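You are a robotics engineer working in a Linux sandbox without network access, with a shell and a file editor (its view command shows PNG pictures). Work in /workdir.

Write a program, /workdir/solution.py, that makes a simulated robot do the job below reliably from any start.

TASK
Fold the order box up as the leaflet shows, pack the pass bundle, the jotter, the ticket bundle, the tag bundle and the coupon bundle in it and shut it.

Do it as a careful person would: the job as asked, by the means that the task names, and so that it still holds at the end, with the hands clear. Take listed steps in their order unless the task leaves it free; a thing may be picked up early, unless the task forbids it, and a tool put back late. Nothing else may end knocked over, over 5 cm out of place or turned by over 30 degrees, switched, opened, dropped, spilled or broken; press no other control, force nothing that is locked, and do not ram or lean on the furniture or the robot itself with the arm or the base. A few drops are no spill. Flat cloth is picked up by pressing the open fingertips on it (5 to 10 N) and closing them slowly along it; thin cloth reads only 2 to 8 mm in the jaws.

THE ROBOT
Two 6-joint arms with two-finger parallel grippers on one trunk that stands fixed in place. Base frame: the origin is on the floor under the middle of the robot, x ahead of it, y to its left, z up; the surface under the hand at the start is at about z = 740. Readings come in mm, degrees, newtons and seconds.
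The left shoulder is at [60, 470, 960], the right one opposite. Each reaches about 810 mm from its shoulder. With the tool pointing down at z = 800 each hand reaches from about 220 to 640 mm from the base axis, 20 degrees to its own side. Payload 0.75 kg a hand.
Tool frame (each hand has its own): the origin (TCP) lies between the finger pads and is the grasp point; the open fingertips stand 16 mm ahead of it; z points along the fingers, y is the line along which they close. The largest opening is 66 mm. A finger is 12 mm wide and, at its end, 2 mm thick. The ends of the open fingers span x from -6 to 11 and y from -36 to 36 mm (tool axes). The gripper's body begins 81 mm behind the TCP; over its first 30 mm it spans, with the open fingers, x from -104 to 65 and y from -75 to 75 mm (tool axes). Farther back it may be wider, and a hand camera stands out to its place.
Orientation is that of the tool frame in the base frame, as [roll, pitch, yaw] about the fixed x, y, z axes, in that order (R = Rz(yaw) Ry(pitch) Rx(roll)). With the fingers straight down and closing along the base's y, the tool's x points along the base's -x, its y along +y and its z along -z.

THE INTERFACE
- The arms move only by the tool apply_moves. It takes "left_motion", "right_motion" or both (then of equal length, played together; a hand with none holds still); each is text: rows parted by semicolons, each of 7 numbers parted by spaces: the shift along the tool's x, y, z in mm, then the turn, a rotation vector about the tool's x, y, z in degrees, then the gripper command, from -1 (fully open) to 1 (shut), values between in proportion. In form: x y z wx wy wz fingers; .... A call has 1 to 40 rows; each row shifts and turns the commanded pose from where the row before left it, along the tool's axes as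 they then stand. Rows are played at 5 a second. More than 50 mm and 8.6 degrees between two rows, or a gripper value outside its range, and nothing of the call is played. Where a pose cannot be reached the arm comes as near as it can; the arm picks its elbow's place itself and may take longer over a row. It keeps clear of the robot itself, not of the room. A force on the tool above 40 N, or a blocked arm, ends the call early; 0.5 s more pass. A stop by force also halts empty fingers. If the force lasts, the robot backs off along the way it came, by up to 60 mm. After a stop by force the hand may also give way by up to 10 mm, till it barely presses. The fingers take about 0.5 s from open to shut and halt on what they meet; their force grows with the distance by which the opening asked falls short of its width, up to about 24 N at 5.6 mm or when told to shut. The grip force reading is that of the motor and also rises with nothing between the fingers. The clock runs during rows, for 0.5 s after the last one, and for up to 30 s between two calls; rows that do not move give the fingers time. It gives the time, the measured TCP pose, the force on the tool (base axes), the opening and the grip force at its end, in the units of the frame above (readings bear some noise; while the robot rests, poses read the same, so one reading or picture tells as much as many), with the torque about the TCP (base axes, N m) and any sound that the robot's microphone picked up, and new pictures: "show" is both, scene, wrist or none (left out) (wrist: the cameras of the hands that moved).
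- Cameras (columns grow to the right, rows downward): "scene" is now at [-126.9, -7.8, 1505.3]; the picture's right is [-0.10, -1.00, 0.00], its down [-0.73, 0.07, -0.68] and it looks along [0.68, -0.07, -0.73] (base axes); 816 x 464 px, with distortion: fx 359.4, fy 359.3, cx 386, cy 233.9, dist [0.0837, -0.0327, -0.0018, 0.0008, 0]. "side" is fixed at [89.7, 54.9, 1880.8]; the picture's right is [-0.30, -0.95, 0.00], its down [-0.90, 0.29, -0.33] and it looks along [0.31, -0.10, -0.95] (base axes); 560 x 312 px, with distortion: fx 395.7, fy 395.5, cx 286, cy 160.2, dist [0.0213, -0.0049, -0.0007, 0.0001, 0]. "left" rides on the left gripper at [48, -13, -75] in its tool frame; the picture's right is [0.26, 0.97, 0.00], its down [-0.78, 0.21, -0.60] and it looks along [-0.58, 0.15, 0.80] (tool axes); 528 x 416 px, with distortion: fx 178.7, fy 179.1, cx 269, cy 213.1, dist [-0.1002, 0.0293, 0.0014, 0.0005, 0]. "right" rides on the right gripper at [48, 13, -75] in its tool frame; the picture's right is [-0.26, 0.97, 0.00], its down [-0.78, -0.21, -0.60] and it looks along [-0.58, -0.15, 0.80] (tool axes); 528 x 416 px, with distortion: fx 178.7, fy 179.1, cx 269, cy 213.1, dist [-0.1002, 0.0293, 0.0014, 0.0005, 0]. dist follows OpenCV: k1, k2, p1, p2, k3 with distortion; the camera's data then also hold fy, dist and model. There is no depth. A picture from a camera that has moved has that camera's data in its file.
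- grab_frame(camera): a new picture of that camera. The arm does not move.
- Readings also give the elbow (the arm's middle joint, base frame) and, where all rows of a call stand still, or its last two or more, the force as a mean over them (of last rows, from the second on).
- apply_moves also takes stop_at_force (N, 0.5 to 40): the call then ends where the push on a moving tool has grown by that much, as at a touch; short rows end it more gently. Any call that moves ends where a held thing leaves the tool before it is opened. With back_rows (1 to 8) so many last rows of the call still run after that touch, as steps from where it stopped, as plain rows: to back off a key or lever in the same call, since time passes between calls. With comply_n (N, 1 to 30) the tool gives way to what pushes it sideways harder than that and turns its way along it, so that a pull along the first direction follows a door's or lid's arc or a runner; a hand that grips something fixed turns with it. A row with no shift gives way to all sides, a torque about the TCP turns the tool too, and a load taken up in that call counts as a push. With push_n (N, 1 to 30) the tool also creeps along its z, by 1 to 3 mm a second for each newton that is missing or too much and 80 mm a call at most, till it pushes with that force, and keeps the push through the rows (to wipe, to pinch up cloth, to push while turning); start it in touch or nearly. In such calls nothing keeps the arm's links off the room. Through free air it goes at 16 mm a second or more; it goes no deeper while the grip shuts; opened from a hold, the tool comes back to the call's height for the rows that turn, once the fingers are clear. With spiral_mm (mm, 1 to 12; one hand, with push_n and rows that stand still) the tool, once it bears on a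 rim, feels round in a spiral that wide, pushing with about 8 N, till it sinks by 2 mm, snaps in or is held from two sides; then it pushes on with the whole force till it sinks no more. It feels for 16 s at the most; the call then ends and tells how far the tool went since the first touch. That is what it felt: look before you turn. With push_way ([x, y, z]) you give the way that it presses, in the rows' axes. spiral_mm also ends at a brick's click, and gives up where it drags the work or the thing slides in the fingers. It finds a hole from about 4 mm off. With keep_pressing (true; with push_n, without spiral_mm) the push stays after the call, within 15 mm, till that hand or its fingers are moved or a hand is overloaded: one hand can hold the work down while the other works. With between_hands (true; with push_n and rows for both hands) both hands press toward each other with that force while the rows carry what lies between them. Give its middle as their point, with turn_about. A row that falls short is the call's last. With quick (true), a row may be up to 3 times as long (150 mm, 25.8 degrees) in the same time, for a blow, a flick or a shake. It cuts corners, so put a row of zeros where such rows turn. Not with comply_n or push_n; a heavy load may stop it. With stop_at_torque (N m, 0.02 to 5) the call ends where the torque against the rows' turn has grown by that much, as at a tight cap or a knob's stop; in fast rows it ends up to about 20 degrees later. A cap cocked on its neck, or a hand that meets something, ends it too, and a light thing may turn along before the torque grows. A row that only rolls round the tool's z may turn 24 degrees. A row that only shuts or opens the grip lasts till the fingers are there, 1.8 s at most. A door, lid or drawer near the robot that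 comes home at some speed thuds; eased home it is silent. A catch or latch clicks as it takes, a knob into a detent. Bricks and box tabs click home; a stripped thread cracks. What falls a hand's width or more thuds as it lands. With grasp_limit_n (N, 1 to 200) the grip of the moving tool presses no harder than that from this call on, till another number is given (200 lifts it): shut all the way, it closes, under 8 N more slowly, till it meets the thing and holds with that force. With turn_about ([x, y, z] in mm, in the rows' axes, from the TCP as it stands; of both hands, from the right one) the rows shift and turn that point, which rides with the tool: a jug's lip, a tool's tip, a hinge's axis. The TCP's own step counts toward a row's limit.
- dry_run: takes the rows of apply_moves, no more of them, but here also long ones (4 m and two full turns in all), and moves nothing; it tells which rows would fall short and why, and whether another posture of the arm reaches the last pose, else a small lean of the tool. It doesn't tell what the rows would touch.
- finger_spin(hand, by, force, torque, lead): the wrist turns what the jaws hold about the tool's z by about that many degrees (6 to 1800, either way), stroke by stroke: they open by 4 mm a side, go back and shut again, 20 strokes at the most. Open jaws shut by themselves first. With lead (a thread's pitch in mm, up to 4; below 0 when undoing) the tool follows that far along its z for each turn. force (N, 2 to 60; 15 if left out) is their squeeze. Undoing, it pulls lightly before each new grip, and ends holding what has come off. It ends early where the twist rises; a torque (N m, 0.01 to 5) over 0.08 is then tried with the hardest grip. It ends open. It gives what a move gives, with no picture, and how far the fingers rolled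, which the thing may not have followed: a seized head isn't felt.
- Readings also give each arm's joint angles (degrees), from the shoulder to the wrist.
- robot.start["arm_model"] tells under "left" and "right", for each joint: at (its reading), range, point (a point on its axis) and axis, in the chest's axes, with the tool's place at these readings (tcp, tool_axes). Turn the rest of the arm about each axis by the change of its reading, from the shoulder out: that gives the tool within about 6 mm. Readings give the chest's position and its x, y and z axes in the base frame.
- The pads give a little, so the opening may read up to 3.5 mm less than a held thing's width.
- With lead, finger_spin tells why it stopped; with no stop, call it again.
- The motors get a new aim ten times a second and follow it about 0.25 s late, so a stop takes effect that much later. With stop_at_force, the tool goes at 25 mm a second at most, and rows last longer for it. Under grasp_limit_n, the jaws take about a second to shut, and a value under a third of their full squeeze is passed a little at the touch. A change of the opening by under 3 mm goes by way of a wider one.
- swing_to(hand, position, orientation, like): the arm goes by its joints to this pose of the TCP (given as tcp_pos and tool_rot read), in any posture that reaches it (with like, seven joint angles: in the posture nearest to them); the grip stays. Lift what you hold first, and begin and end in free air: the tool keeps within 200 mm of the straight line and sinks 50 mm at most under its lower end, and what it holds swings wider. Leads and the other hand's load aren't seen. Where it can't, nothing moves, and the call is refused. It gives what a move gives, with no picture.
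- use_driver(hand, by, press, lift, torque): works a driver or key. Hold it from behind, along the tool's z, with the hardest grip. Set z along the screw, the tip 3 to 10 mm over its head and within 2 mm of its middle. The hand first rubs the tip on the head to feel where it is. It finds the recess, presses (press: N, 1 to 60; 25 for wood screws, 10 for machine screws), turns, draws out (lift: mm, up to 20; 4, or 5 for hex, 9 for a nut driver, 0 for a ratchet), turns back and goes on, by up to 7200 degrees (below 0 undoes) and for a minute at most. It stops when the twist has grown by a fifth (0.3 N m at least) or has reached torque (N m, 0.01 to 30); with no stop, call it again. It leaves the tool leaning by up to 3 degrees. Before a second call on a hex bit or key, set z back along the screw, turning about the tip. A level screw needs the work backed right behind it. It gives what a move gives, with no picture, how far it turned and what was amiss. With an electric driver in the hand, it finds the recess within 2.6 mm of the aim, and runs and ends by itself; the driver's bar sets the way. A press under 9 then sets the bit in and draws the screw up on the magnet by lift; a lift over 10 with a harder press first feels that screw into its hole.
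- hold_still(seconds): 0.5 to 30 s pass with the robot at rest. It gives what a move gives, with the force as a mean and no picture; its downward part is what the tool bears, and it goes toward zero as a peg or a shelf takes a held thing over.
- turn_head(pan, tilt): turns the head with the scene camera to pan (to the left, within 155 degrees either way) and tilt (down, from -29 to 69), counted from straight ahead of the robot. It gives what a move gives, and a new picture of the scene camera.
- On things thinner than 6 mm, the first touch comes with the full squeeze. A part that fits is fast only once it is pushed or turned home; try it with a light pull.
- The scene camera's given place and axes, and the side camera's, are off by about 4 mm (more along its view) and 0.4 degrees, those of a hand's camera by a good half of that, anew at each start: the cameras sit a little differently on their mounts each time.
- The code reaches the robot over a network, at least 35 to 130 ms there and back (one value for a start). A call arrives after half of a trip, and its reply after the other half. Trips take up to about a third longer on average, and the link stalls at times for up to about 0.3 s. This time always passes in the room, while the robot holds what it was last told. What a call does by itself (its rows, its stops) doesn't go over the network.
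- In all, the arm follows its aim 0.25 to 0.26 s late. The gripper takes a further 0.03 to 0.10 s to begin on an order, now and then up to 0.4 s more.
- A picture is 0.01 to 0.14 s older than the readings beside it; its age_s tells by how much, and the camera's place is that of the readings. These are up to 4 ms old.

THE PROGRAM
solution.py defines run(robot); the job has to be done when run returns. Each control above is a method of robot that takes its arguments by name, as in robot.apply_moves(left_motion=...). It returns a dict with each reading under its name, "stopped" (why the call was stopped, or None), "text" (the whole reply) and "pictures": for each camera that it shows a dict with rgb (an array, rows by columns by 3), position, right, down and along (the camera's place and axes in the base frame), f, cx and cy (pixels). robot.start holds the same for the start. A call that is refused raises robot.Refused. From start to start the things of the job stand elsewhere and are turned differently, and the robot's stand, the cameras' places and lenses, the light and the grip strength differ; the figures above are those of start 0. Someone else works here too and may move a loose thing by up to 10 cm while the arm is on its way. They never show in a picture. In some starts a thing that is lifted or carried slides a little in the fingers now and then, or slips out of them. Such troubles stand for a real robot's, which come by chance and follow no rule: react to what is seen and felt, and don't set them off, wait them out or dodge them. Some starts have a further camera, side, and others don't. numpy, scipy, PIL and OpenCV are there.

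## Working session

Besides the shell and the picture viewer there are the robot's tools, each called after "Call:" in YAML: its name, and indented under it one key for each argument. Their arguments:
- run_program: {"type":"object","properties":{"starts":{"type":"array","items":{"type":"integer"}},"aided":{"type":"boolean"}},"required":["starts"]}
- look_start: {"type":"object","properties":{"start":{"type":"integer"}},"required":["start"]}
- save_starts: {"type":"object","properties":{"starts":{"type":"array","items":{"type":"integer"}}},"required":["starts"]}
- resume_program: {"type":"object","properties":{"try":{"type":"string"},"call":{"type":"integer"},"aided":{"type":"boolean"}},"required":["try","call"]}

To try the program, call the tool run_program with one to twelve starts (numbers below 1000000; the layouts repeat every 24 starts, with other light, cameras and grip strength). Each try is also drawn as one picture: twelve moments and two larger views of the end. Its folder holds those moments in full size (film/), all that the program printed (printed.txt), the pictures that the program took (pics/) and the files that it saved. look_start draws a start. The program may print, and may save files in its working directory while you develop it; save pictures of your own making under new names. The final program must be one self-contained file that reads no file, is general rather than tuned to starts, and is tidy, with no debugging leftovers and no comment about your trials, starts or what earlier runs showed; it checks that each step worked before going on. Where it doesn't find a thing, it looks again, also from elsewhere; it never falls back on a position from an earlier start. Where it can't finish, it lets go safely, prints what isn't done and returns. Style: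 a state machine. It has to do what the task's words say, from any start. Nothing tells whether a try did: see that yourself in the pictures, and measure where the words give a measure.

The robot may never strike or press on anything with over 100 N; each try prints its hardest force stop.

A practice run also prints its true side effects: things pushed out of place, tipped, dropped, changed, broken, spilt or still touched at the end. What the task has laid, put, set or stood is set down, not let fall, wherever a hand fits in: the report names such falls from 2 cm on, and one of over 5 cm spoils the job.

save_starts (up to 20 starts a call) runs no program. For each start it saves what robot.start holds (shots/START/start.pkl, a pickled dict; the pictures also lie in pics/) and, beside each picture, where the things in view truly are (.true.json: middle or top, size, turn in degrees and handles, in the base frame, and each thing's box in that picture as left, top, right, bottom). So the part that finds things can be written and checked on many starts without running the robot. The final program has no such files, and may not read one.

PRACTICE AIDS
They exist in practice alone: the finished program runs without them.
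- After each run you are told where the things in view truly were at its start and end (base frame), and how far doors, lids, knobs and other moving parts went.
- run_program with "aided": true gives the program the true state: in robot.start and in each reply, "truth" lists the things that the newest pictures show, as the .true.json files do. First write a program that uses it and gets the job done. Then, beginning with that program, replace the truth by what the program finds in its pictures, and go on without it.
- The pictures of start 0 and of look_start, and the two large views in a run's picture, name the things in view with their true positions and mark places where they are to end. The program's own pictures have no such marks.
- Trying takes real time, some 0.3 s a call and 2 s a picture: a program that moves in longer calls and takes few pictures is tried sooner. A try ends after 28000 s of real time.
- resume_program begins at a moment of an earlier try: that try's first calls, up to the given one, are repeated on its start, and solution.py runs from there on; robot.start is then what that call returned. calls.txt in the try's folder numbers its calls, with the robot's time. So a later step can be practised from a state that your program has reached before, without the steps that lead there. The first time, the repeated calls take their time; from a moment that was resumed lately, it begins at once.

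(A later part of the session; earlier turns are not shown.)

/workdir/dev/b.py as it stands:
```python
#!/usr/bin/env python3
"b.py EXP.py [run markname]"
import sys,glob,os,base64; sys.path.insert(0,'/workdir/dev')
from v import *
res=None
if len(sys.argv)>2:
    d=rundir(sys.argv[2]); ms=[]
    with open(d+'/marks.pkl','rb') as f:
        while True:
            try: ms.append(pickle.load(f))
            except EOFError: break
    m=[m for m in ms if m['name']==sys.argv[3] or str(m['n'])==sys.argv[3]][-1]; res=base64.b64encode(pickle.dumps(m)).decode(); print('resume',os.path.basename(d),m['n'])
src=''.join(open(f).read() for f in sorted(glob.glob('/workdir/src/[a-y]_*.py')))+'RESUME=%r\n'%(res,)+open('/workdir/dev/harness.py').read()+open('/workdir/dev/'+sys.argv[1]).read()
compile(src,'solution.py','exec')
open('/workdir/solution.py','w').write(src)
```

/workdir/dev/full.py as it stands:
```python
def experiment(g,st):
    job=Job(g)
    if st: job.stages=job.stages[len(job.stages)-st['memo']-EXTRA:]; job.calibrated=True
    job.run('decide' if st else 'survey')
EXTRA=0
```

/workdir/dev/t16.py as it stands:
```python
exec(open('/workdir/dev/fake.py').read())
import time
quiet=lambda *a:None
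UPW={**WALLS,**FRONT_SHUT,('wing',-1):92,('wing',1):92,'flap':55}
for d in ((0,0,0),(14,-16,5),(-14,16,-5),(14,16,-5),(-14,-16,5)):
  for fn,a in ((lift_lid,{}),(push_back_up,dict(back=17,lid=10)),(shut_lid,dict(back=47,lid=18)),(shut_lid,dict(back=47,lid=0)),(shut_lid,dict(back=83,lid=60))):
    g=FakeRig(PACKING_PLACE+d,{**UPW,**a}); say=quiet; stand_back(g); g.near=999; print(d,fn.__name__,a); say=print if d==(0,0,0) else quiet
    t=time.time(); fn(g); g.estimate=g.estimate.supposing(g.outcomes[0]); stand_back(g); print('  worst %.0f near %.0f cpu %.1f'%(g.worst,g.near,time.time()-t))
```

```bash
cd /workdir && cat src/i_job.py dev/harness.py dev/t17.py dev/fake.py dev/q.sh dev/g.sh dev/s.sh
```

```text
# -------------------------------------------------------- the state machine

SIDES_PLACE, EARS_PLACE, WINGS_PLACE, PACKING_PLACE = vec(412, 35, 0), vec(395, 5, 0), vec(412, 28, 0), vec(428, -20, 20)

# A stage has a place for the box, a test of what has been seen, and a step that is repeated till the test holds.
Stage = namedtuple("Stage", "title place focus done step tries")


def fold_stage(title, name, place, focus=0):
    def step(rig):
        (fold_over if raised(rig, name) > max(12 - 3 * rig.pinches, 3) else pinch_up)(rig, name)
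    return Stage(title, place, focus, lambda rig: raised(rig, name) > FOLDS[name].least, step, 10)


def ear_stage(title, name):
    return Stage(title, EARS_PLACE, 0, lambda rig: rig.estimate.angle(name) > 65, lambda rig: turn_ear(rig, name), 4)


def front_stage():
    def step(rig):
        (lock_front if rig.estimate.angle("front") > 17 else lift_front)(rig)
    return Stage("lock the front wall", EARS_PLACE, 0, lambda rig: rig.estimate.angle("front") > 82, step, 8)


def pack_stage(name):
    def done(rig):
        bundle, target = rig.bundles.get(name), berth(rig, name)
        if bundle and max(np.linalg.norm((bundle.place - target.place)[:2]), abs(wrap(bundle.place[2] - target.place[2], 180))) < 8:
            rig.packed.append(name)
        return name in rig.packed

    def step(rig):
        rig.bundles.update({packed: berth(rig, packed) for packed in rig.packed})
        find_bundles(rig, [name])
        move_bundle(rig, name, berth(rig, name))
        return "decide"
    return Stage("pack the " + name, PACKING_PLACE, 0, done, step, 12)


STAGES = [
    fold_stage("raise the near side wall", ("side", NEAR), SIDES_PLACE),
    fold_stage("raise the far side wall", ("side", FAR), SIDES_PLACE),
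    *[ear_stage("turn in ear %d" % number, name) for number, name in enumerate(EARS, 1)],
    fold_stage("crease the front wall's top", "top", EARS_PLACE),
    front_stage(),
    fold_stage("crease the near wing", ("wing", NEAR), WINGS_PLACE, -120),
    fold_stage("crease the far wing", ("wing", FAR), WINGS_PLACE, -120),
    fold_stage("crease the lid's flap", "flap", WINGS_PLACE, -120),
    Stage("raise the back wall", WINGS_PLACE, -60, lambda rig: rig.estimate.angle("back") > 36,
          lambda rig: (push_back_up if lid_slope(rig) > 18 else lift_lid)(rig), 6),
    *[pack_stage(name) for name in BUNDLES],
    Stage("shut the lid", PACKING_PLACE, 0, lambda rig: lid_slope(rig) > 175, shut_lid, 4),
]


class Job:
    """Each state is a method that gives the name of the next state; trouble leads to "recover"."""

    def __init__(self, rig):
        self.rig = rig
        self.stages = list(STAGES)
        self.calibrated = False
        self.tries = Counter()
        self.trouble = None

    def run(self, state="survey"):
        while state != "end":
            try:
                state = getattr(self, state)()
            except (Trouble, self.rig.robot.Refused) as trouble:
                say("  TROUBLE", self.rig.robot.n, state, trouble)
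                self.trouble = trouble
                state = "recover" if self.may_try("recover", 8) else "give_up"

    def may_try(self, what, limit):
        self.tries[what] += 1
        return self.tries[what] <= limit

    def survey(self):
        for hand in HANDS:
            self.rig.swing(hand, rest_pose(hand))
        search_box(self.rig)
        calibrate(self.rig)
        self.calibrated = True
        mark(self.rig, "cal", len(self.stages))
        return "decide"

    def decide(self):
        while self.stages and self.stages[0].done(self.rig):
            mark(self.rig, self.stages[0].title, len(self.stages) - 1)
            del self.stages[0]
            self.tries.clear()
        if not self.stages:
            return "finish"
        self.rig.focus = self.stages[0].focus
        off = abs(self.stages[0].place - self.rig.estimate.x[PLACE])
        return "clear" if (off > (14, 16, 5)).any() else "work"

    def clear(self):
        """Put a bundle that lies in the box's way aside."""
        rig = self.rig
        loose = [name for name in BUNDLES if name not in rig.packed]
        find_bundles(rig, loose)
        swept = swept_by(rig, [stage.place for stage in self.stages])
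        in_way = [name for name in loose if rig.bundles[name].distance(swept) < CLEARANCE]
        if not in_way:
            return "slide"
        if not self.may_try("clear", 20):
            return "give_up"
        move_bundle(rig, in_way[0], parking_place(rig, in_way[0], swept))
        return "clear"

    def slide(self):
        if not self.may_try("slide", 6):
            return "give_up"
        slide_box(self.rig, self.stages[0].place)
        return "inspect"

    def work(self):
        stage = self.stages[0]
        if not self.may_try("work", stage.tries):
            return "give_up"
        return stage.step(self.rig) or "inspect"

    def inspect(self):
        inspect(self.rig)
        return "decide"

    def recover(self):
        back_off(self.rig)
        return "inspect" if self.calibrated else "survey"

    def finish(self):
        rest(self.rig)
        return "end"

    def give_up(self):
        print("Not done:", "; ".join(stage.title for stage in self.stages), "| last trouble:", self.trouble)
        say("GIVE UP")
        for way_out in (back_off, rest):
            try:
                way_out(self.rig)
            except (Trouble, self.rig.robot.Refused) as trouble:
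                print("The hands could not be taken clear:", trouble)
        return "end"


def run(robot):
    Job(Rig(robot)).run()
import builtins, pickle, base64, traceback
np.set_printoptions(precision=1,suppress=True,linewidth=200)
def say(*a):
    with open('out.txt','a') as f: builtins.print(*a,file=f)
VERBOSE=False
SHORT={'front':'F','top':'T','inner':'I','back':'B','lid':'L','flap':'P',('side',-1):'Sn',('side',1):'Sf',('wing',-1):'Wn',('wing',1):'Wf',('ear',-1,1):'Enf',('ear',1,1):'Eff',('ear',-1,-1):'Enb',('ear',1,-1):'Efb'}
TSHORT={'front wall':'F','wall top':'T','inner wall':'I','back wall':'B','lid':'L','lid flap':'P','right side':'Sn','left side':'Sf','right lid wing':'Wn','left lid wing':'Wf','right front ear':'Enf','left front ear':'Eff','right back ear':'Enb','left back ear':'Efb'}
def describe(E): return '(%.0f %.0f %.1f) '%tuple(E.x[:3])+' '.join('%s%.0f'%(k,E.angle(n)) for n,k in SHORT.items() if abs(E.angle(n))>1.5)
def true_state(g,only=None):
    th=g.robot.truth; b=th.get('order box')
    if not th: return ''
    if b and 'order box lid' in th and 'order box back wall' not in th:
        l=th['order box lid']; c=(np.array(l['centre'])-b['centre'])@rz(b['yaw']+180); Bs=np.arange(-5,100,0.5)
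        miss=np.hypot(-91.5-51.1*np.cos(Bs*RAD)-86.5*np.cos((Bs+l['now'])*RAD)-c[1],0.5+51.1*np.sin(Bs*RAD)+86.5*np.sin((Bs+l['now'])*RAD)-c[2])
        th=dict(th); th['order box back wall']={'now':Bs[miss.argmin()]}
    return '|| '+(('(%.0f %.0f %.0f%s) '%(*b['centre'][:2],wrap(b['yaw']+180),' tilt%d'%b['tilt'] if b['tilt'] else '')) if b else '')+' '.join('%s%.0f'%(k,th['order box '+n]['now']) for n,k in TSHORT.items() if 'order box '+n in th and abs(th['order box '+n]['now'])>1.5)
class Logged:
    def __init__(s,robot): s.r=robot; s.start=robot.start; s.Refused=robot.Refused; s.n=0; s.rig=None; s.last=robot.start; s.truth={}
    def __getattr__(s,name):
        fn=getattr(s.r,name)
        def call(**kw):
            r=fn(**kw); s.n+=1
            if 'left_tcp_pos' in r: s.last=r
            d={k:v for k,v in {**s.last,**r}.items() if k!='pictures'}; d['n']=s.n; d['cams']={}; d['call']=name
            for c,p in (r.get('pictures') or {}).items():
                cv2.imwrite('c%03d_%s.png'%(s.n,c),p['rgb'][...,::-1]); d['cams'][c]={k:v for k,v in p.items() if k!='rgb'}
            g=s.rig; d['x']=g.estimate.x.copy()
            if d['cams']: d['cov']=g.estimate.cov.astype(np.float32)
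            d['goal']={h:a.goal and vars(a.goal) for h,a in g.arms.items()}; d['cmd']={h:a.command for h,a in g.arms.items()}
            with open('log.pkl','ab') as f: pickle.dump(d,f)
            extra=[l[:200] for l in r['text'].split('\n') if not l.startswith(('stops so far','t:','left_','right_','chest','head','left joints','right joints','stopped'))]
            if name!='grab_frame' and (VERBOSE or r['stopped'] or extra):
              for h in HANDS:
                if h+'_motion' in kw or kw.get('hand')==h:
                    p,R,_=g.estimate.arm(h,joint_angles(h,*read_pose(r,h))); go=g.arms[h].goal; B=rz(g.estimate.x[2]); o=vec(*g.estimate.x[:2],TABLE)
                    if go: say(s.n,'t%.0f'%r['t'],h[0],'tip',(p+R@tip_offset(0,0)-o)@B,'err',(p-go.position)@B,'%.1f'%np.linalg.norm(rotvec(R@go.axes.T)),'F',np.array(r[h+'_wrist_force'])@B,'gap',r[h+'_finger_gap'],r[h+'_grip_force'],(r['stopped'] or '')[:70],extra or '')
            if r.get('pictures') and 'truth' in r:
                t=r['truth']; th={x['name']:x for x in (t['things'] if isinstance(t,dict) else t)}; s.truth.update(th); b=th.get('order box')
            return r
        return call
def mark(g,name,memo=None):
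    st=dict(n=g.robot.n,name=name,x=g.estimate.x,cov=g.estimate.cov,memo=memo,packed=list(g.packed),focus=g.focus,bundles={n:vars(b) for n,b in g.bundles.items()},reply={k:v for k,v in g.reply.items() if k!='pictures'},arms={h:dict(goal=a.goal and vars(a.goal),command=a.command,strain=a.strain,drag=a.drag) for h,a in g.arms.items()})
    with open('marks.pkl','ab') as f: pickle.dump(st,f)
    say('== MARK',name,'call',g.robot.n,'t',g.reply['t'],describe(g.estimate),true_state(g))
def restore(g):
    st=pickle.loads(base64.b64decode(RESUME)); g.robot.n=st['n']; g.estimate.x=st['x']; g.estimate.cov=st['cov']; g.reply=g.robot.last=st['reply']
    for h,a in st['arms'].items():
        vars(g.arms[h]).update(a); g.arms[h].goal=a['goal'] and Pose(**a['goal'])
    for n,b in st.get('bundles',{}).items(): g.bundles[n]=Bundle(n,b['place'],b['floor'])
    g.packed=st.get('packed',[]); g.focus=st.get('focus',0)
    for a in g.arms.values(): a.adrift=False
    return st
def run(robot):
    L=Logged(robot); g=Rig(L); L.rig=g
    st=restore(g) if RESUME else None
    try: experiment(g,st)
    except Exception: say(traceback.format_exc()[-900:])
def clearance(pl,pr):
    S=[]
    for p in (pl,pr):
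        l=np.vstack([hand_spheres(p.gap),(50,0,-80,26)]); S.append(np.c_[p.position+l[:,:3]@p.axes.T,l[:,3]])
    return (np.linalg.norm(S[0][:,None,:3]-S[1][None,:,:3],axis=2)-S[0][:,3:]-S[1][:,3]).min()
def probe(g,cams=('scene','left','right'),tag=''):
    if 'truth' not in g.robot.start: return
    g.robot.truth.clear()
    for c in cams: g.view(c)
    say('   PROBE',tag,g.robot.n,true_state(g))
def errs(g,name,place):
    t=g.robot.truth.get(name)
    if not t: return ''
    return 'off %s %.0f z%.0f tilt %s'%((place[:2]-t['centre'][:2])@rz(t['yaw'])[:2,:2],wrap(place[2]-t['yaw']),t['centre'][2]-748,t['tilt'])
exec(open('/workdir/dev/fake.py').read())
import time,json
say=lambda *a:None
UPW={**WALLS,**FRONT_SHUT,('wing',-1):92,('wing',1):92,'flap':55}
def see_bundle(rig,view,name,centres,reach=132,floor=0,yaws=None):
    return TRUE if reach==132 else None
FakeRig.view=lambda s,c:None
_now=FakeRig.now
def now(s,h):
    p=s.goal(h)
    return p.but(UP*1.5) if sys._getframe(1).f_code.co_name=='take_bundle' else p
FakeRig.now=now
rng=np.random.default_rng(int(sys.argv[1]))
for k in range(int(sys.argv[2])):
    name=list(BUNDLES)[k%5]; side=1 if k%5<2 else -1
    d=rng.uniform(-1,1,3)*(8,8,3); a=dict(back=rng.uniform(43,52),lid=rng.uniform(0,25))
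    g=FakeRig(PACKING_PLACE+d,{**UPW,**a})
    while True:
        TRUE=Bundle(name,vec(rng.uniform(290,590),rng.uniform(280,480) if side>0 else rng.uniform(-500,-330),rng.uniform(-180,180)))
        if TRUE.distance(card_spheres(panel_frames(WINGS_PLACE,np.zeros(14))))>25: break
    g.bundles={name:TRUE}
    for h in HANDS: g.reply[h+'_finger_gap']=TRUE.width-1
    t=time.time(); hand,score,grips=transfers(g,TRUE,berth(g,name))
    print(name[:4],TRUE.place.round(),'slope %.0f'%lid_slope(g),hand,'score %.0f lean %.0f'%(score,np.arccos(-grips[0].axes[2,2])/RAD),end=' ')
    move_bundle(g,name,berth(g,name)); rest(g); print('worst %.0f room %.0f cpu %.1f'%(g.worst,g.room,time.time()-t))
import glob,sys,pickle
exec(''.join(open(f).read() for f in sorted(glob.glob('/workdir/src/[a-y]_*.py'))))
np.set_printoptions(precision=1,suppress=True,linewidth=200)
say=print; probe=mark=lambda *a,**k:None
confirm_box=lambda rig:None
class FakeRig(Rig):
    def __init__(s,place,angles):
        class R: start={}; Refused=KeyError
        super().__init__(R); s.estimate.x[PLACE]=place
        for n,a in angles.items(): s.estimate.x[slot(n)]=a
        for h in HANDS: s.arms[h].restart(rest_pose(h)); s.arms[h].adrift=False
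        s.reply={h+k:v for h in HANDS for k,v in (('_finger_gap',3),('_grip_force',0),('_wrist_force',0))}; s.worst=99; s.near=999
    def now(s,h): return s.goal(h)
    def move(s,ways,speed=30,spin=6,wait=0,carrying=False,**o):
        routes={h:s.arms[h].route(p,speed,spin) for h,p in ways.items()}
        for h,r in routes.items():
            m=[reach_margin(h,p.position,p.axes) for p in r]; k=int(np.argmin(m))
            if m[k]<3: print('   TIGHT',h,round(m[k],1),r[k].tip(),joint_angles(h,r[k].position,r[k].axes),sys._getframe(1).f_code.co_name)
            s.worst=min(s.worst,m[k])
        for h,r in routes.items():
            fn=sys._getframe(1).f_code.co_name
            if lid_slope(s)>8 and fn in('travel','put_bundle','take_bundle'):
                e=card_room(h,r,lid_spheres(s.estimate)); s.room=min(getattr(s,'room',99),e); f=freedom(h,r)
                if e<15 or f<0: print('   ROOM',h,round(e),round(f),fn,sys._getframe(1).f_lineno,end=' ')
        for k in range(max(map(len,routes.values()))):
            for h,r in routes.items(): s.arms[h].goal=r[min(k,len(r)-1)]
            s.near=min(s.near,gap_between(*[spheres_of([s.goal(h)]) for h in HANDS]))
WALLS={('side',-1):88,('side',1):88,**{e:84 for e in EARS}}
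#!/bin/bash
# q.sh RUN [regex] [n]: very compact
/workdir/dev/g.sh $1 "${2:-.}" ${3:-80} | sed -E 's/F(8[89]|9[01]) T(8[0-9]|9[0-9]) I(8[0-9]|9[0-9])/FTI/g; s/ +/ /g; s/\[ /[/g; s/ \]/]/g; s/ gap [0-9.]+ [0-9.]+ *$//'
#!/bin/bash
# g.sh RUN [regex] [n lines]
/workdir/dev/s.sh $1 "${2:-MARK|TROUBLE|PROBE|clicks|seat|GIVE|fold|peak|pinch|fit|tipped|Error}" 220 | sed -E 's/Enf[0-9]+ Eff[0-9]+ Enb[0-9]+ Efb[0-9]+/E/g; s/F(89|90|91) T(89|90|91) I(89|90|91)/FTI/g; s/Sn(8[6-9]|9[01]) Sf(8[6-9]|9[01])/SS/g' | cut -c1-170 | head -${3:-100}
#!/bin/bash
# s.sh RUN [grep pattern] : outputs of all starts of a run
for d in $(ls -d /workdir/runs/$1_*); do echo "#### $d"; grep -E "${2:-.}" $d/out.txt | cut -c1-${3:-200}; done
```

```bash
cd /workdir && sed -i 's/^EXTRA=0/EXTRA=2/' dev/full.py && python3 dev/b.py full.py 050:3 292 && python3 dev/t16.py 2>&1 | tail -30 | cut -c1-200
```

```text
resume 050_start3 292
(-14, 16, -5) lift_lid {}
  worst 23 near 112 cpu 0.2
(-14, 16, -5) push_back_up {'back': 17, 'lid': 10}
  worst 23 near 71 cpu 0.2
(-14, 16, -5) shut_lid {'back': 47, 'lid': 18}
  worst 22 near 74 cpu 0.1
(-14, 16, -5) shut_lid {'back': 47, 'lid': 0}
  worst 22 near 74 cpu 0.1
(-14, 16, -5) shut_lid {'back': 83, 'lid': 60}
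  worst 22 near 74 cpu 0.1
(14, 16, -5) lift_lid {}
  worst 21 near 112 cpu 0.2
(14, 16, -5) push_back_up {'back': 17, 'lid': 10}
  worst 19 near 71 cpu 0.2
(14, 16, -5) shut_lid {'back': 47, 'lid': 18}
  worst 14 near 74 cpu 0.1
(14, 16, -5) shut_lid {'back': 47, 'lid': 0}
  worst 14 near 74 cpu 0.1
(14, 16, -5) shut_lid {'back': 83, 'lid': 60}
  worst 14 near 74 cpu 0.1
(-14, -16, 5) lift_lid {}
  worst 20 near 111 cpu 0.2
(-14, -16, 5) push_back_up {'back': 17, 'lid': 10}
  worst 9 near 71 cpu 0.3
(-14, -16, 5) shut_lid {'back': 47, 'lid': 18}
  worst 10 near 74 cpu 0.1
(-14, -16, 5) shut_lid {'back': 47, 'lid': 0}
  worst 10 near 74 cpu 0.1
(-14, -16, 5) shut_lid {'back': 83, 'lid': 60}
  worst 10 near 74 cpu 0.1
```

Call:
resume_program:
  try: "050_start3"
  call: 292
  aided: true

```text
start 3: the program ran to its end; ended at 913 s after 234 calls; force stops 0; side effects: none; picture: runs/056_start3/film.png
truly, at the start (base frame, mm): order box middle [467.0, 58.0, 741.0], turned 172.0 degrees; pass bundle middle [311.0, 389.0, 748.0], turned 57.0 degrees; order box inside top [467.0, 56.0, 743.0], turned 172.0 degrees; jotter middle [520.0, 360.0, 748.0], turned 168.0 degrees; ticket bundle middle [379.0, -480.0, 748.0], turned -46.0 degrees; tag bundle middle [557.0, -350.0, 748.0], turned -171.0 degrees; coupon bundle middle [546.0, -469.0, 748.0], turned -33.0 degrees; order box right side middle [346.0, 74.0, 741.0], turned to 0.0 degrees (shut 90.0, open 0.0); order box right front ear middle [362.0, 191.0, 741.0], turned to -0.0 degrees (shut 90.0, open 0.0); order box right back ear middle [330.0, -41.0, 741.0], turned to 0.0 degrees (shut 90.0, open 0.0); order box right lid wing middle [325.0, -158.0, 741.0], turned to 0.0 degrees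 (shut 90.0, open 0.0); order box lid middle [436.0, -170.0, 741.0], turned to 0.0 degrees (shut 90.0, open 0.0); order box front wall middle [483.0, 174.0, 741.0], turned to -0.0 degrees (shut 90.0, open 0.0); order box lid flap middle [421.0, -276.0, 741.0], turned to 0.0 degrees (shut 90.0, open 0.0); order box back wall middle [451.0, -59.0, 741.0], turned to -0.0 degrees (shut 90.0, open 0.0); order box wall top middle [487.0, 202.0, 741.0], turned to -0.0 degrees (shut 90.0, open 0.0)
truly, at the end (base frame, mm): order box middle [442.0, -28.0, 741.0], turned -166.0 degrees; pass bundle middle [311.0, 389.0, 748.0], turned 57.0 degrees; order box inside top [442.0, -29.0, 743.0], turned -166.0 degrees; jotter middle [520.0, 360.0, 748.0], turned 168.0 degrees; ticket bundle middle [379.0, -480.0, 748.0], turned -46.0 degrees; tag bundle middle [272.0, -409.0, 748.0], turned -163.0 degrees; coupon bundle middle [546.0, -469.0, 748.0], turned -33.0 degrees; order box right lid wing middle [409.0, -273.0, 773.0], turned to 90.0 degrees (shut 90.0, open 0.0); order box lid flap middle [521.0, -343.0, 780.0], turned to 52.8 degrees (shut 90.0, open 0.0); order box lid middle [498.0, -249.0, 753.0], turned to 3.4 degrees (shut 90.0, open 0.0); order box right back ear middle [399.0, -137.0, 766.0], turned to 74.8 degrees (shut 90.0, open 0.0); order box left lid wing middle [585.0, -229.0, 773.0], turned to 97.5 degrees (shut 90.0, open 0.0); order box back wall middle [470.0, -141.0, 743.0], turned to 2.5 degrees (shut 90.0, open 0.0); order box wall top middle [420.0, 58.0, 793.0], turned to 83.1 degrees (shut 90.0, open 0.0)
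truly, parts that move: order box right side turns from 90 (shut) to 0 (open) degrees: 0 at the start, 0 to 91.5 on the way, 91.5 at the end; order box right front ear turns from 90 (shut) to 0 (open) degrees: -0 at the start, -0 to 90 on the way, 89.6 at the end; order box right back ear turns from 90 (shut) to 0 (open) degrees: 0 at the start, 0 to 90.1 on the way, 74.8 at the end; order box right lid wing turns from 90 (shut) to 0 (open) degrees: 0 at the start, 0 to 161.5 on the way, 90 at the end; order box lid turns from 90 (shut) to 0 (open) degrees: 0 at the start, -0.2 to 18.6 on the way, 3.4 at the end; order box front wall turns from 90 (shut) to 0 (open) degrees: -0 at the start, -0 to 90.5 on the way, 89.5 at the end; order box lid flap turns from 90 (shut) to 0 (open) degrees: 0 at the start, 0 to 106.5 on the way, 52.8 at the end; order box back wall turns from 90 (shut) to 0 (open) degrees: -0 at the start, -0.3 to 90.5 on the way, 2.5 at the end
Not done: pack the pass bundle; pack the jotter; pack the ticket bundle; pack the tag bundle; pack the coupon bundle; shut the lid | last trouble: the box is not to be seen as it should be
```

```bash
cd /workdir && dev/q.sh 056 . 200 | tail -75
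```

```text
 across right 30 30 6
 confirm 0.98 [0.1 0.7 0.3]
 across left 30 30 2
 across right 30 30 2
 fit [70.1] (414 -26 14.3) F90 T72 I94 B39 L7 P54 SS Wn97 Wf100 E || (418 -26 14) FTI B2 L4 P53 Sn92 Sf89 Wn90 Enb75 Efb85
 choose [18. 18. 33.7]
 across left 30 30 2
 across right 30 30 3
 confirm 0.59 [0.6 0.3 0.1]
 across left 30 30 2
 across right 30 30 2
 fit [69.8] (438 -27 14.1) F90 T72 I94 B39 L7 P54 SS Wn97 Wf100 E || (442 -28 14) FTI B2 L3 P53 Sn92 Sf89 Wn90 Enb75 Efb85
 across left 30 30 8
 across right 30 29 10
 fit [17.8] (433 -36 1.2) F90 T72 I94 B39 L7 P54 SS Wn97 Wf100 E || (442 -28 14) FTI B2 L3 P53 Sn92 Sf89 Wn90 Wf98 Enb75 Efb85
 TROUBLE 441 inspect the box is not to be seen as it should be
 across left 30 30 9
 across right 30 29 12
 fit [65.3] (438 -27 14.0) F90 T72 I94 B39 L7 P54 SS Wn97 Wf100 E || (442 -28 14) FTI B2 L3 P53 Sn92 Sf89 Wn90 Wf98 Enb75 Efb85
 across left 30 30 9
 across right 30 29 12
 fit [16.1] (428 -30 0.8) F90 T72 I94 B39 L7 P54 SS Wn97 Wf100 E || (442 -28 14) FTI B2 L3 P53 Sn92 Sf89 Wn90 Wf98 Enb75 Efb85
 TROUBLE 451 inspect the box is not to be seen as it should be
 across left 30 30 9
 across right 30 29 12
 fit [67.7] (438 -27 14.1) F90 T72 I94 B39 L7 P54 SS Wn97 Wf100 E || (442 -28 14) FTI B2 L3 P53 Sn92 Sf89 Wn90 Wf98 Enb75 Efb85
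 across left 30 30 9
 across right 30 29 12
 fit [17.9] (433 -37 0.2) F90 T72 I94 B39 L7 P54 SS Wn97 Wf100 E || (442 -28 14) FTI B2 L3 P53 Sn92 Sf89 Wn90 Wf98 Enb75 Efb85
 TROUBLE 461 inspect the box is not to be seen as it should be
 across left 30 30 9
 across right 30 29 12
 fit [66.4] (438 -27 14.1) F90 T72 I94 B39 L7 P54 SS Wn97 Wf100 E || (442 -28 14) FTI B2 L3 P53 Sn92 Sf89 Wn90 Wf98 Enb75 Efb85
 across left 30 30 9
 across right 30 29 12
 fit [18.2] (438 -42 -1.5) F90 T72 I94 B39 L7 P54 SS Wn97 Wf100 E || (442 -28 14) FTI B2 L3 P53 Sn92 Sf89 Wn90 Wf98 Enb75 Efb85
 TROUBLE 471 inspect the box is not to be seen as it should be
 across left 30 30 9
 across right 30 29 11
 fit [64.1] (438 -27 14.0) F90 T72 I94 B39 L7 P54 SS Wn97 Wf100 E || (442 -28 14) FTI B2 L3 P53 Sn92 Sf89 Wn90 Wf98 Enb75 Efb85
 across left 30 30 9
 across right 30 29 11
 fit [16.6] (429 -32 1.9) F90 T72 I94 B39 L7 P54 SS Wn97 Wf100 E || (442 -28 14) FTI B2 L3 P53 Sn92 Sf89 Wn90 Wf98 Enb75 Efb85
 TROUBLE 481 inspect the box is not to be seen as it should be
 across left 30 30 9
 across right 30 29 12
 fit [66.8] (438 -27 14.1) F90 T72 I94 B39 L7 P54 SS Wn97 Wf100 E || (442 -28 14) FTI B2 L3 P53 Sn92 Sf89 Wn90 Wf98 Enb75 Efb85
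 across left 30 30 9
 across right 30 29 12
 fit [19.8] (433 -35 2.2) F90 T72 I94 B39 L7 P54 SS Wn97 Wf100 E || (442 -28 14) FTI B2 L3 P53 Sn92 Sf89 Wn90 Wf98 Enb75 Efb85
 TROUBLE 491 inspect the box is not to be seen as it should be
 across left 30 30 9
 across right 30 29 12
 fit [66.1] (438 -27 14.0) F90 T72 I94 B39 L7 P54 SS Wn97 Wf100 E || (442 -28 14) FTI B2 L3 P53 Sn92 Sf89 Wn90 Wf98 Enb75 Efb85
 across left 30 30 9
 across right 30 29 12
 fit [15.5] (429 -30 0.9) F90 T72 I94 B39 L7 P54 SS Wn97 Wf100 E || (442 -28 14) FTI B2 L3 P53 Sn92 Sf89 Wn90 Wf98 Enb75 Efb85
 TROUBLE 501 inspect the box is not to be seen as it should be
 across left 30 30 9
 across right 30 29 12
 fit [67.4] (438 -27 14.1) F90 T72 I94 B39 L7 P54 SS Wn97 Wf100 E || (442 -28 14) FTI B2 L3 P53 Sn92 Sf89 Wn90 Wf98 Enb75 Efb85
 across left 30 30 9
 across right 30 29 12
 fit [18.2] (434 -38 -0.2) F90 T72 I94 B39 L7 P54 SS Wn97 Wf100 E || (442 -28 14) FTI B2 L3 P53 Sn92 Sf89 Wn90 Wf98 Enb75 Efb85
 TROUBLE 511 inspect the box is not to be seen as it should be
 across left 30 30 9
 across right 30 29 12
 fit [66.6] (438 -27 14.1) F90 T72 I94 B39 L7 P54 SS Wn97 Wf100 E || (442 -28 14) FTI B2 L3 P53 Sn92 Sf89 Wn90 Wf98 Enb75 Efb85
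 across left 30 30 9
 across right 30 29 12
 fit [17.] (428 -32 1.5) F90 T72 I94 B39 L7 P54 SS Wn97 Wf100 E || (442 -28 14) FTI B2 L3 P53 Sn92 Sf89 Wn90 Wf98 Enb75 Efb85
 TROUBLE 521 inspect the box is not to be seen as it should be
GIVE UP
 across left 30 30 1
 across right 30 30 1
```

View /workdir/runs/056_start3/film.png

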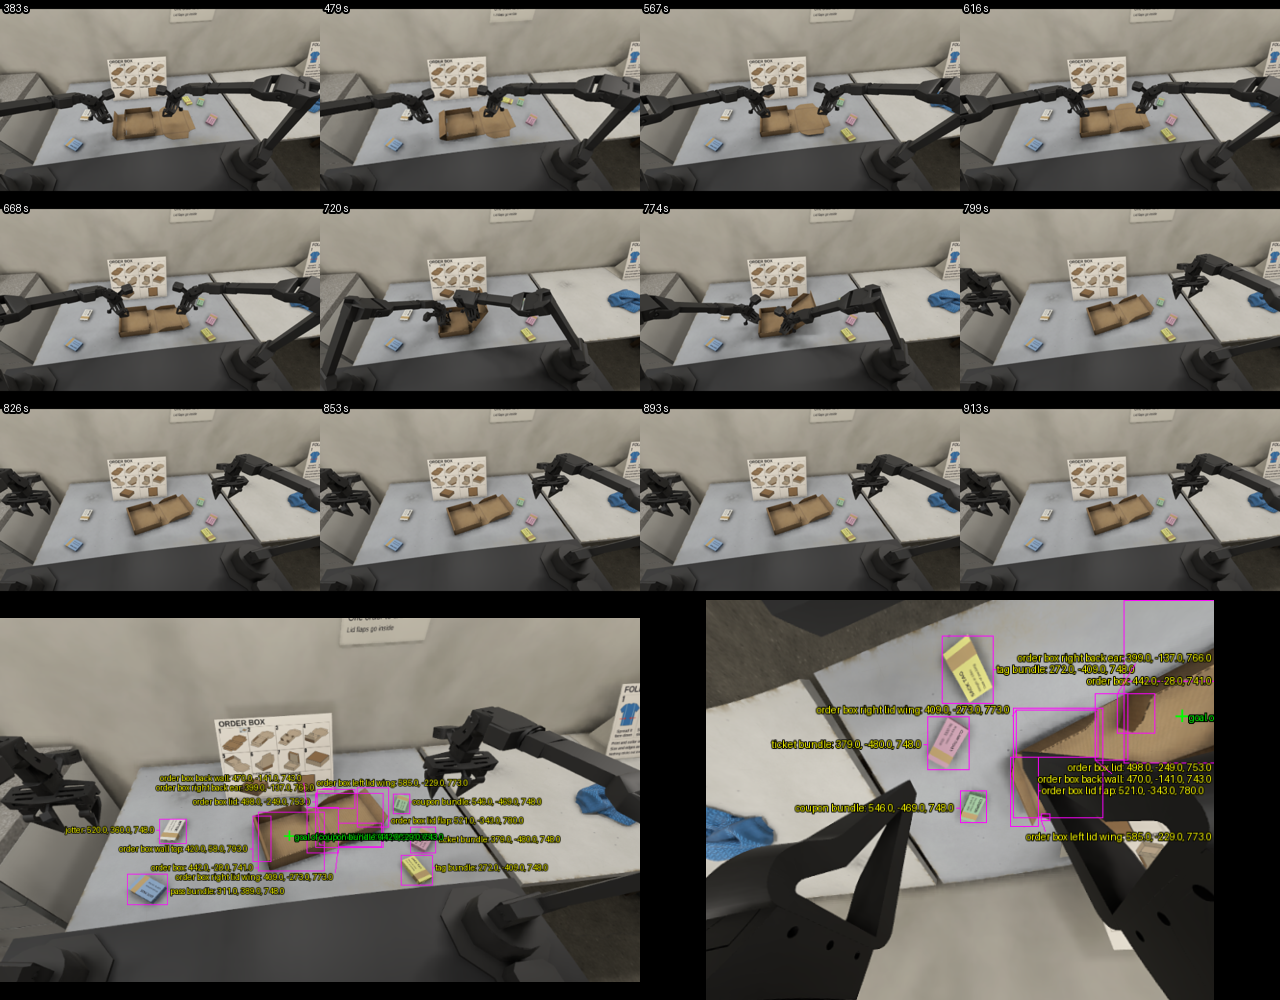

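```bash
cd /workdir && dev/q.sh 056 'MARK|PROBE|fit|choose|TROUBLE|confirm|see|transfer|park' 200 | sed -n 1,75p | cut -c1-170
```

```text
#### /workdir/runs/056_start3
 park tag bundle [270. -410. 15.9] 31
 transfer tag bundle right 12
 see tag bundle right [568. -372. -124.] 0.84 rival 0.23 [0.84, 0.29] off [0.8 -3.1] -1 z0 tilt 0
 transfer tag bundle right 12
 see tag bundle right [272.8 -410.2 -163.8] 0.61 rival 0.19 [0.61, 0.01] off [2.5 0.5] -1 z32 tilt 0
 see tag bundle right [269. -410. -164.] 0.82 rival 0.23 [0.82, 0.09] off [3.2 0.1] -1 z0 tilt 0
 choose [5.9 20. 54.1]
 confirm 0.99 [0.4 0.7 0.]
 fit [91.2] (412 29 0.5) F90 T72 I94 SS E || (417 28 1) FTI SS E
 choose {'right': 20}
 confirm 0.99 [0. 0.1 0.1]
 PROBE tipped 322 || (417 29 1) T93 I86 Sn90 Wn43 Enf90 Enb78
 fit [90.6] (417 32 1.1) F90 T72 I94 SS Wn14 E || (422 32 1) FTI SS Wn18 Enf90 Enb78
 choose [2.5 20. 25.4]
 confirm 0.99 [0.3 0.3 0.1]
 PROBE peak 335 || (420 34 2) SS Wn157 Enb78 Efb84
 fit [94. 85.9 92.3] (416 34 1.9) F90 T72 I94 SS Wn97 E || (421 34 2) FTI SS Wn92 Enb78 Efb84
== MARK crease the near wing call 341 t 600.1 (416 34 1.9) F90 T72 I94 SS Wn97 E || (421 34 2) FTI SS Wn92 Enb78 Efb84
 choose {'right': 20}
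 confirm 0.99 [0.7 0.4 0.1]
 PROBE tipped 347 || (420 34 2) FTI Sn90 Wf16 Efb84
 fit [94.7] (414 34 1.3) F90 T72 I94 SS Wn97 Wf16 E || (418 33 1) FTI SS Wn92 Wf16 Eff90 Enb78 Efb84
 choose [2.8 20. 35.5]
 confirm 1.00 [0.4 0.6 0.1]
 PROBE peak 360 || (418 35 1) SS Wn92 Wf164 Enb78 Efb84
 fit [91.7 91.4 82.] (415 35 0.7) F90 T72 I94 SS Wn97 Wf100 E || (419 34 1) FTI SS Wn92 Wf164 Enb78 Efb84
== MARK crease the far wing call 366 t 648.1 (415 35 0.7) F90 T72 I94 SS Wn97 Wf100 E || (419 34 1) FTI SS Wn92 Wf164 Enb78 Efb84
 choose {'right': 20}
 confirm 0.99 [0.3 0.2 0.1]
 PROBE tipped 372 || (419 35 1) FTI P40 Sn90 Wn92 Wf98
 fit [92.2] (416 38 0.6) F90 T72 I94 P15 SS Wn97 Wf100 E || (420 37 1) FTI P17 SS Wn92 Wf98 Enb78
 choose [2.3 20. 35.5]
 confirm 0.99 [0.7 0.1 0.1]
 PROBE peak 385 || (419 38 1) P95 SS Wn92 Wf98 Enb79 Efb83
 fit [92.8 92.7 92.3] (415 39 0.9) F90 T72 I94 P54 SS Wn97 Wf100 E || (419 38 1) FTI P54 SS Wn92 Wf98 Enb79 Efb83
== MARK crease the lid's flap call 391 t 697.6 (415 39 0.9) F90 T72 I94 P54 SS Wn97 Wf100 E || (419 38 1) FTI P54 SS Wn92 Wf98 Enb79 Efb83
 choose [11.1 21. 111.4]
 confirm 0.98 [0.4 0.3 0.]
 PROBE lid lifted 398 || (418 39 1) FTI B54 L11 P54 SS Wn90
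 fit [93.6 93.3 92.8] (413 40 0.6) F90 T72 I94 B18 L3 P54 SS Wn97 Wf100 E || (418 39 1) FTI B54 L2 P54 SS Wn90 Wf98 Enb79
 choose [11.1 20. 70.8]
 confirm 0.98 [0.2 0.2 0.1]
 PROBE lid pushed 411 || (418 39 1) FTI B91 L19 P53 SS Wn90 Wf98
 PROBE back upright 413 || (418 40 1) FTI B90 L18 SS Enb90 Efb90
 fit [95.5 95.1 94.7] (413 41 0.7) F90 T72 I94 B39 L7 P54 SS Wn97 Wf100 E || (418 40 1) FTI B90 L6 P53 SS Wn90 Enb85 Efb90
== MARK raise the back wall call 419 t 770.4 (413 41 0.7) F90 T72 I94 B39 L7 P54 SS Wn97 Wf100 E || (418 40 1) FTI B90 L6 P53 SS Wn90 Enb85 Efb90
 choose [10.2 -35.9 23.3]
 confirm 0.98 [0.1 0.7 0.3]
 fit [70.1] (414 -26 14.3) F90 T72 I94 B39 L7 P54 SS Wn97 Wf100 E || (418 -26 14) FTI B2 L4 P53 Sn92 Sf89 Wn90 Enb75 Efb85
 choose [18. 18. 33.7]
 confirm 0.59 [0.6 0.3 0.1]
 fit [69.8] (438 -27 14.1) F90 T72 I94 B39 L7 P54 SS Wn97 Wf100 E || (442 -28 14) FTI B2 L3 P53 Sn92 Sf89 Wn90 Enb75 Efb85
 fit [17.8] (433 -36 1.2) F90 T72 I94 B39 L7 P54 SS Wn97 Wf100 E || (442 -28 14) FTI B2 L3 P53 Sn92 Sf89 Wn90 Wf98 Enb75 Efb85
 TROUBLE 441 inspect the box is not to be seen as it should be
 fit [65.3] (438 -27 14.0) F90 T72 I94 B39 L7 P54 SS Wn97 Wf100 E || (442 -28 14) FTI B2 L3 P53 Sn92 Sf89 Wn90 Wf98 Enb75 Efb85
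 fit [16.1] (428 -30 0.8) F90 T72 I94 B39 L7 P54 SS Wn97 Wf100 E || (442 -28 14) FTI B2 L3 P53 Sn92 Sf89 Wn90 Wf98 Enb75 Efb85
 TROUBLE 451 inspect the box is not to be seen as it should be
 fit [67.7] (438 -27 14.1) F90 T72 I94 B39 L7 P54 SS Wn97 Wf100 E || (442 -28 14) FTI B2 L3 P53 Sn92 Sf89 Wn90 Wf98 Enb75 Efb85
 fit [17.9] (433 -37 0.2) F90 T72 I94 B39 L7 P54 SS Wn97 Wf100 E || (442 -28 14) FTI B2 L3 P53 Sn92 Sf89 Wn90 Wf98 Enb75 Efb85
 TROUBLE 461 inspect the box is not to be seen as it should be
 fit [66.4] (438 -27 14.1) F90 T72 I94 B39 L7 P54 SS Wn97 Wf100 E || (442 -28 14) FTI B2 L3 P53 Sn92 Sf89 Wn90 Wf98 Enb75 Efb85
 fit [18.2] (438 -42 -1.5) F90 T72 I94 B39 L7 P54 SS Wn97 Wf100 E || (442 -28 14) FTI B2 L3 P53 Sn92 Sf89 Wn90 Wf98 Enb75 Efb85
 TROUBLE 471 inspect the box is not to be seen as it should be
 fit [64.1] (438 -27 14.0) F90 T72 I94 B39 L7 P54 SS Wn97 Wf100 E || (442 -28 14) FTI B2 L3 P53 Sn92 Sf89 Wn90 Wf98 Enb75 Efb85
 fit [16.6] (429 -32 1.9) F90 T72 I94 B39 L7 P54 SS Wn97 Wf100 E || (442 -28 14) FTI B2 L3 P53 Sn92 Sf89 Wn90 Wf98 Enb75 Efb85
 TROUBLE 481 inspect the box is not to be seen as it should be
 fit [66.8] (438 -27 14.1) F90 T72 I94 B39 L7 P54 SS Wn97 Wf100 E || (442 -28 14) FTI B2 L3 P53 Sn92 Sf89 Wn90 Wf98 Enb75 Efb85
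 fit [19.8] (433 -35 2.2) F90 T72 I94 B39 L7 P54 SS Wn97 Wf100 E || (442 -28 14) FTI B2 L3 P53 Sn92 Sf89 Wn90 Wf98 Enb75 Efb85
 TROUBLE 491 inspect the box is not to be seen as it should be
 fit [66.1] (438 -27 14.0) F90 T72 I94 B39 L7 P54 SS Wn97 Wf100 E || (442 -28 14) FTI B2 L3 P53 Sn92 Sf89 Wn90 Wf98 Enb75 Efb85
 fit [15.5] (429 -30 0.9) F90 T72 I94 B39 L7 P54 SS Wn97 Wf100 E || (442 -28 14) FTI B2 L3 P53 Sn92 Sf89 Wn90 Wf98 Enb75 Efb85
 TROUBLE 501 inspect the box is not to be seen as it should be
 fit [67.4] (438 -27 14.1) F90 T72 I94 B39 L7 P54 SS Wn97 Wf100 E || (442 -28 14) FTI B2 L3 P53 Sn92 Sf89 Wn90 Wf98 Enb75 Efb85
 fit [18.2] (434 -38 -0.2) F90 T72 I94 B39 L7 P54 SS Wn97 Wf100 E || (442 -28 14) FTI B2 L3 P53 Sn92 Sf89 Wn90 Wf98 Enb75 Efb85
```

```bash
cd /workdir && sed -i 's/back=rng.uniform(43,52),lid=rng.uniform(0,25)/back=rng.uniform(37,50),lid=rng.uniform(3,20)/' dev/t17.py && python3 dev/t17.py 1 30 2>&1 | cut -c1-200
```

```text
pass [417. 446. -33.] slope 58 left score 9 lean 10 worst 7 room 68 cpu 0.5
jott [527. 341. -17.] slope 53 left score 9 lean 10 worst 5 room 85 cpu 0.4
tick [ 374. -418.  173.] slope 56 right score 11 lean 0    ROOM right -25 77 put_bundle 1535    ROOM right -25 35 put_bundle 1545 worst 11 room -25 cpu 1.2
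tag  [ 581. -412. -138.] slope 46 right score 12 lean 0 worst 9 room 34 cpu 0.9
coup [ 449. -422. -158.] slope 53 right score 12 lean 0 worst 10 room 21 cpu 1.2
pass [443. 382.  91.] slope 58 left score 9 lean 10 worst 7 room 75 cpu 0.5
jott [ 531.  318. -151.] slope 53 left score 9 lean 10 worst 9 room 81 cpu 0.6
tick [ 292. -390.   79.] slope 51 right score 12 lean 0 worst 8 room 48 cpu 0.8
tag  [ 579. -474.   -6.] slope 62 right score 11 lean 0    ROOM right 9 3 put_bundle 1535 worst 10 room 9 cpu 1.3
coup [ 566. -359.  139.] slope 52 right score 12 lean 0 worst 10 room 30 cpu 1.1
pass [ 309.  445. -121.] slope 57 left score 8 lean 10 worst 5 room 76 cpu 0.5
jott [292. 332. -28.] slope 49 left score 8 lean 10 worst 8 room 99 cpu 0.5
tick [ 533. -442.   16.] slope 61 right score 12 lean 0    ROOM right -11 12 put_bundle 1535 worst 11 room -11 cpu 1.2
tag  [ 329. -436.  -28.] slope 45 right score 11 lean 0    ROOM right -3 12 put_bundle 1535 worst 9 room -3 cpu 1.2
coup [ 400. -424.  -48.] slope 63 right score 12 lean 0 worst 11 room 20 cpu 1.1
pass [463. 474.  99.] slope 49 left score 9 lean 10 worst 6 room 81 cpu 0.5
jott [440. 295.  -4.] slope 64 left score 9 lean 10 worst 6 room 70 cpu 0.5
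tick [ 521. -411. -126.] slope 55 right score 12 lean 0    ROOM right 32 -3 put_bundle 1535 worst 14 room 30 cpu 1.3
tag  [ 510. -468.  -39.] slope 53 right score 11 lean 0 worst 10 room 28 cpu 1.0
coup [ 498. -411.  -69.] slope 63 right score 12 lean 0    ROOM right 39 0 put_bundle 1535 worst 11 room 18 cpu 1.2
pass [398. 408. -43.] slope 66 left score 9 lean 10 worst 7 room 61 cpu 0.5
jott [376. 430. -21.] slope 63 left score 9 lean 10 worst 7 room 99 cpu 0.4
tick [ 532. -393.  -49.] slope 61 right score 11 lean 0    ROOM right 27 -4 put_bundle 1535 worst 9 room 27 cpu 1.2
tag  [ 328. -462.   22.] slope 53 right score 12 lean 0 worst 11 room 28 cpu 0.9
coup [ 471. -451.  102.] slope 64 right score 11 lean 0 worst 10 room 19 cpu 1.1
pass [ 449.  402. -168.] slope 60 left score 9 lean 10 worst 6 room 71 cpu 0.5
jott [ 336.  382. -128.] slope 58 left score 8 lean 10 worst 8 room 83 cpu 0.5
tick [ 348. -409.  -18.] slope 44 right score 11 lean 0    ROOM right -3 1 put_bundle 1535 worst 10 room -3 cpu 1.1
tag  [ 572. -496. -137.] slope 63 right score 12 lean 0 worst 7 room 29 cpu 1.0
coup [ 376. -483.   87.] slope 48 right score 11 lean 0 worst 13 room 29 cpu 0.8
```

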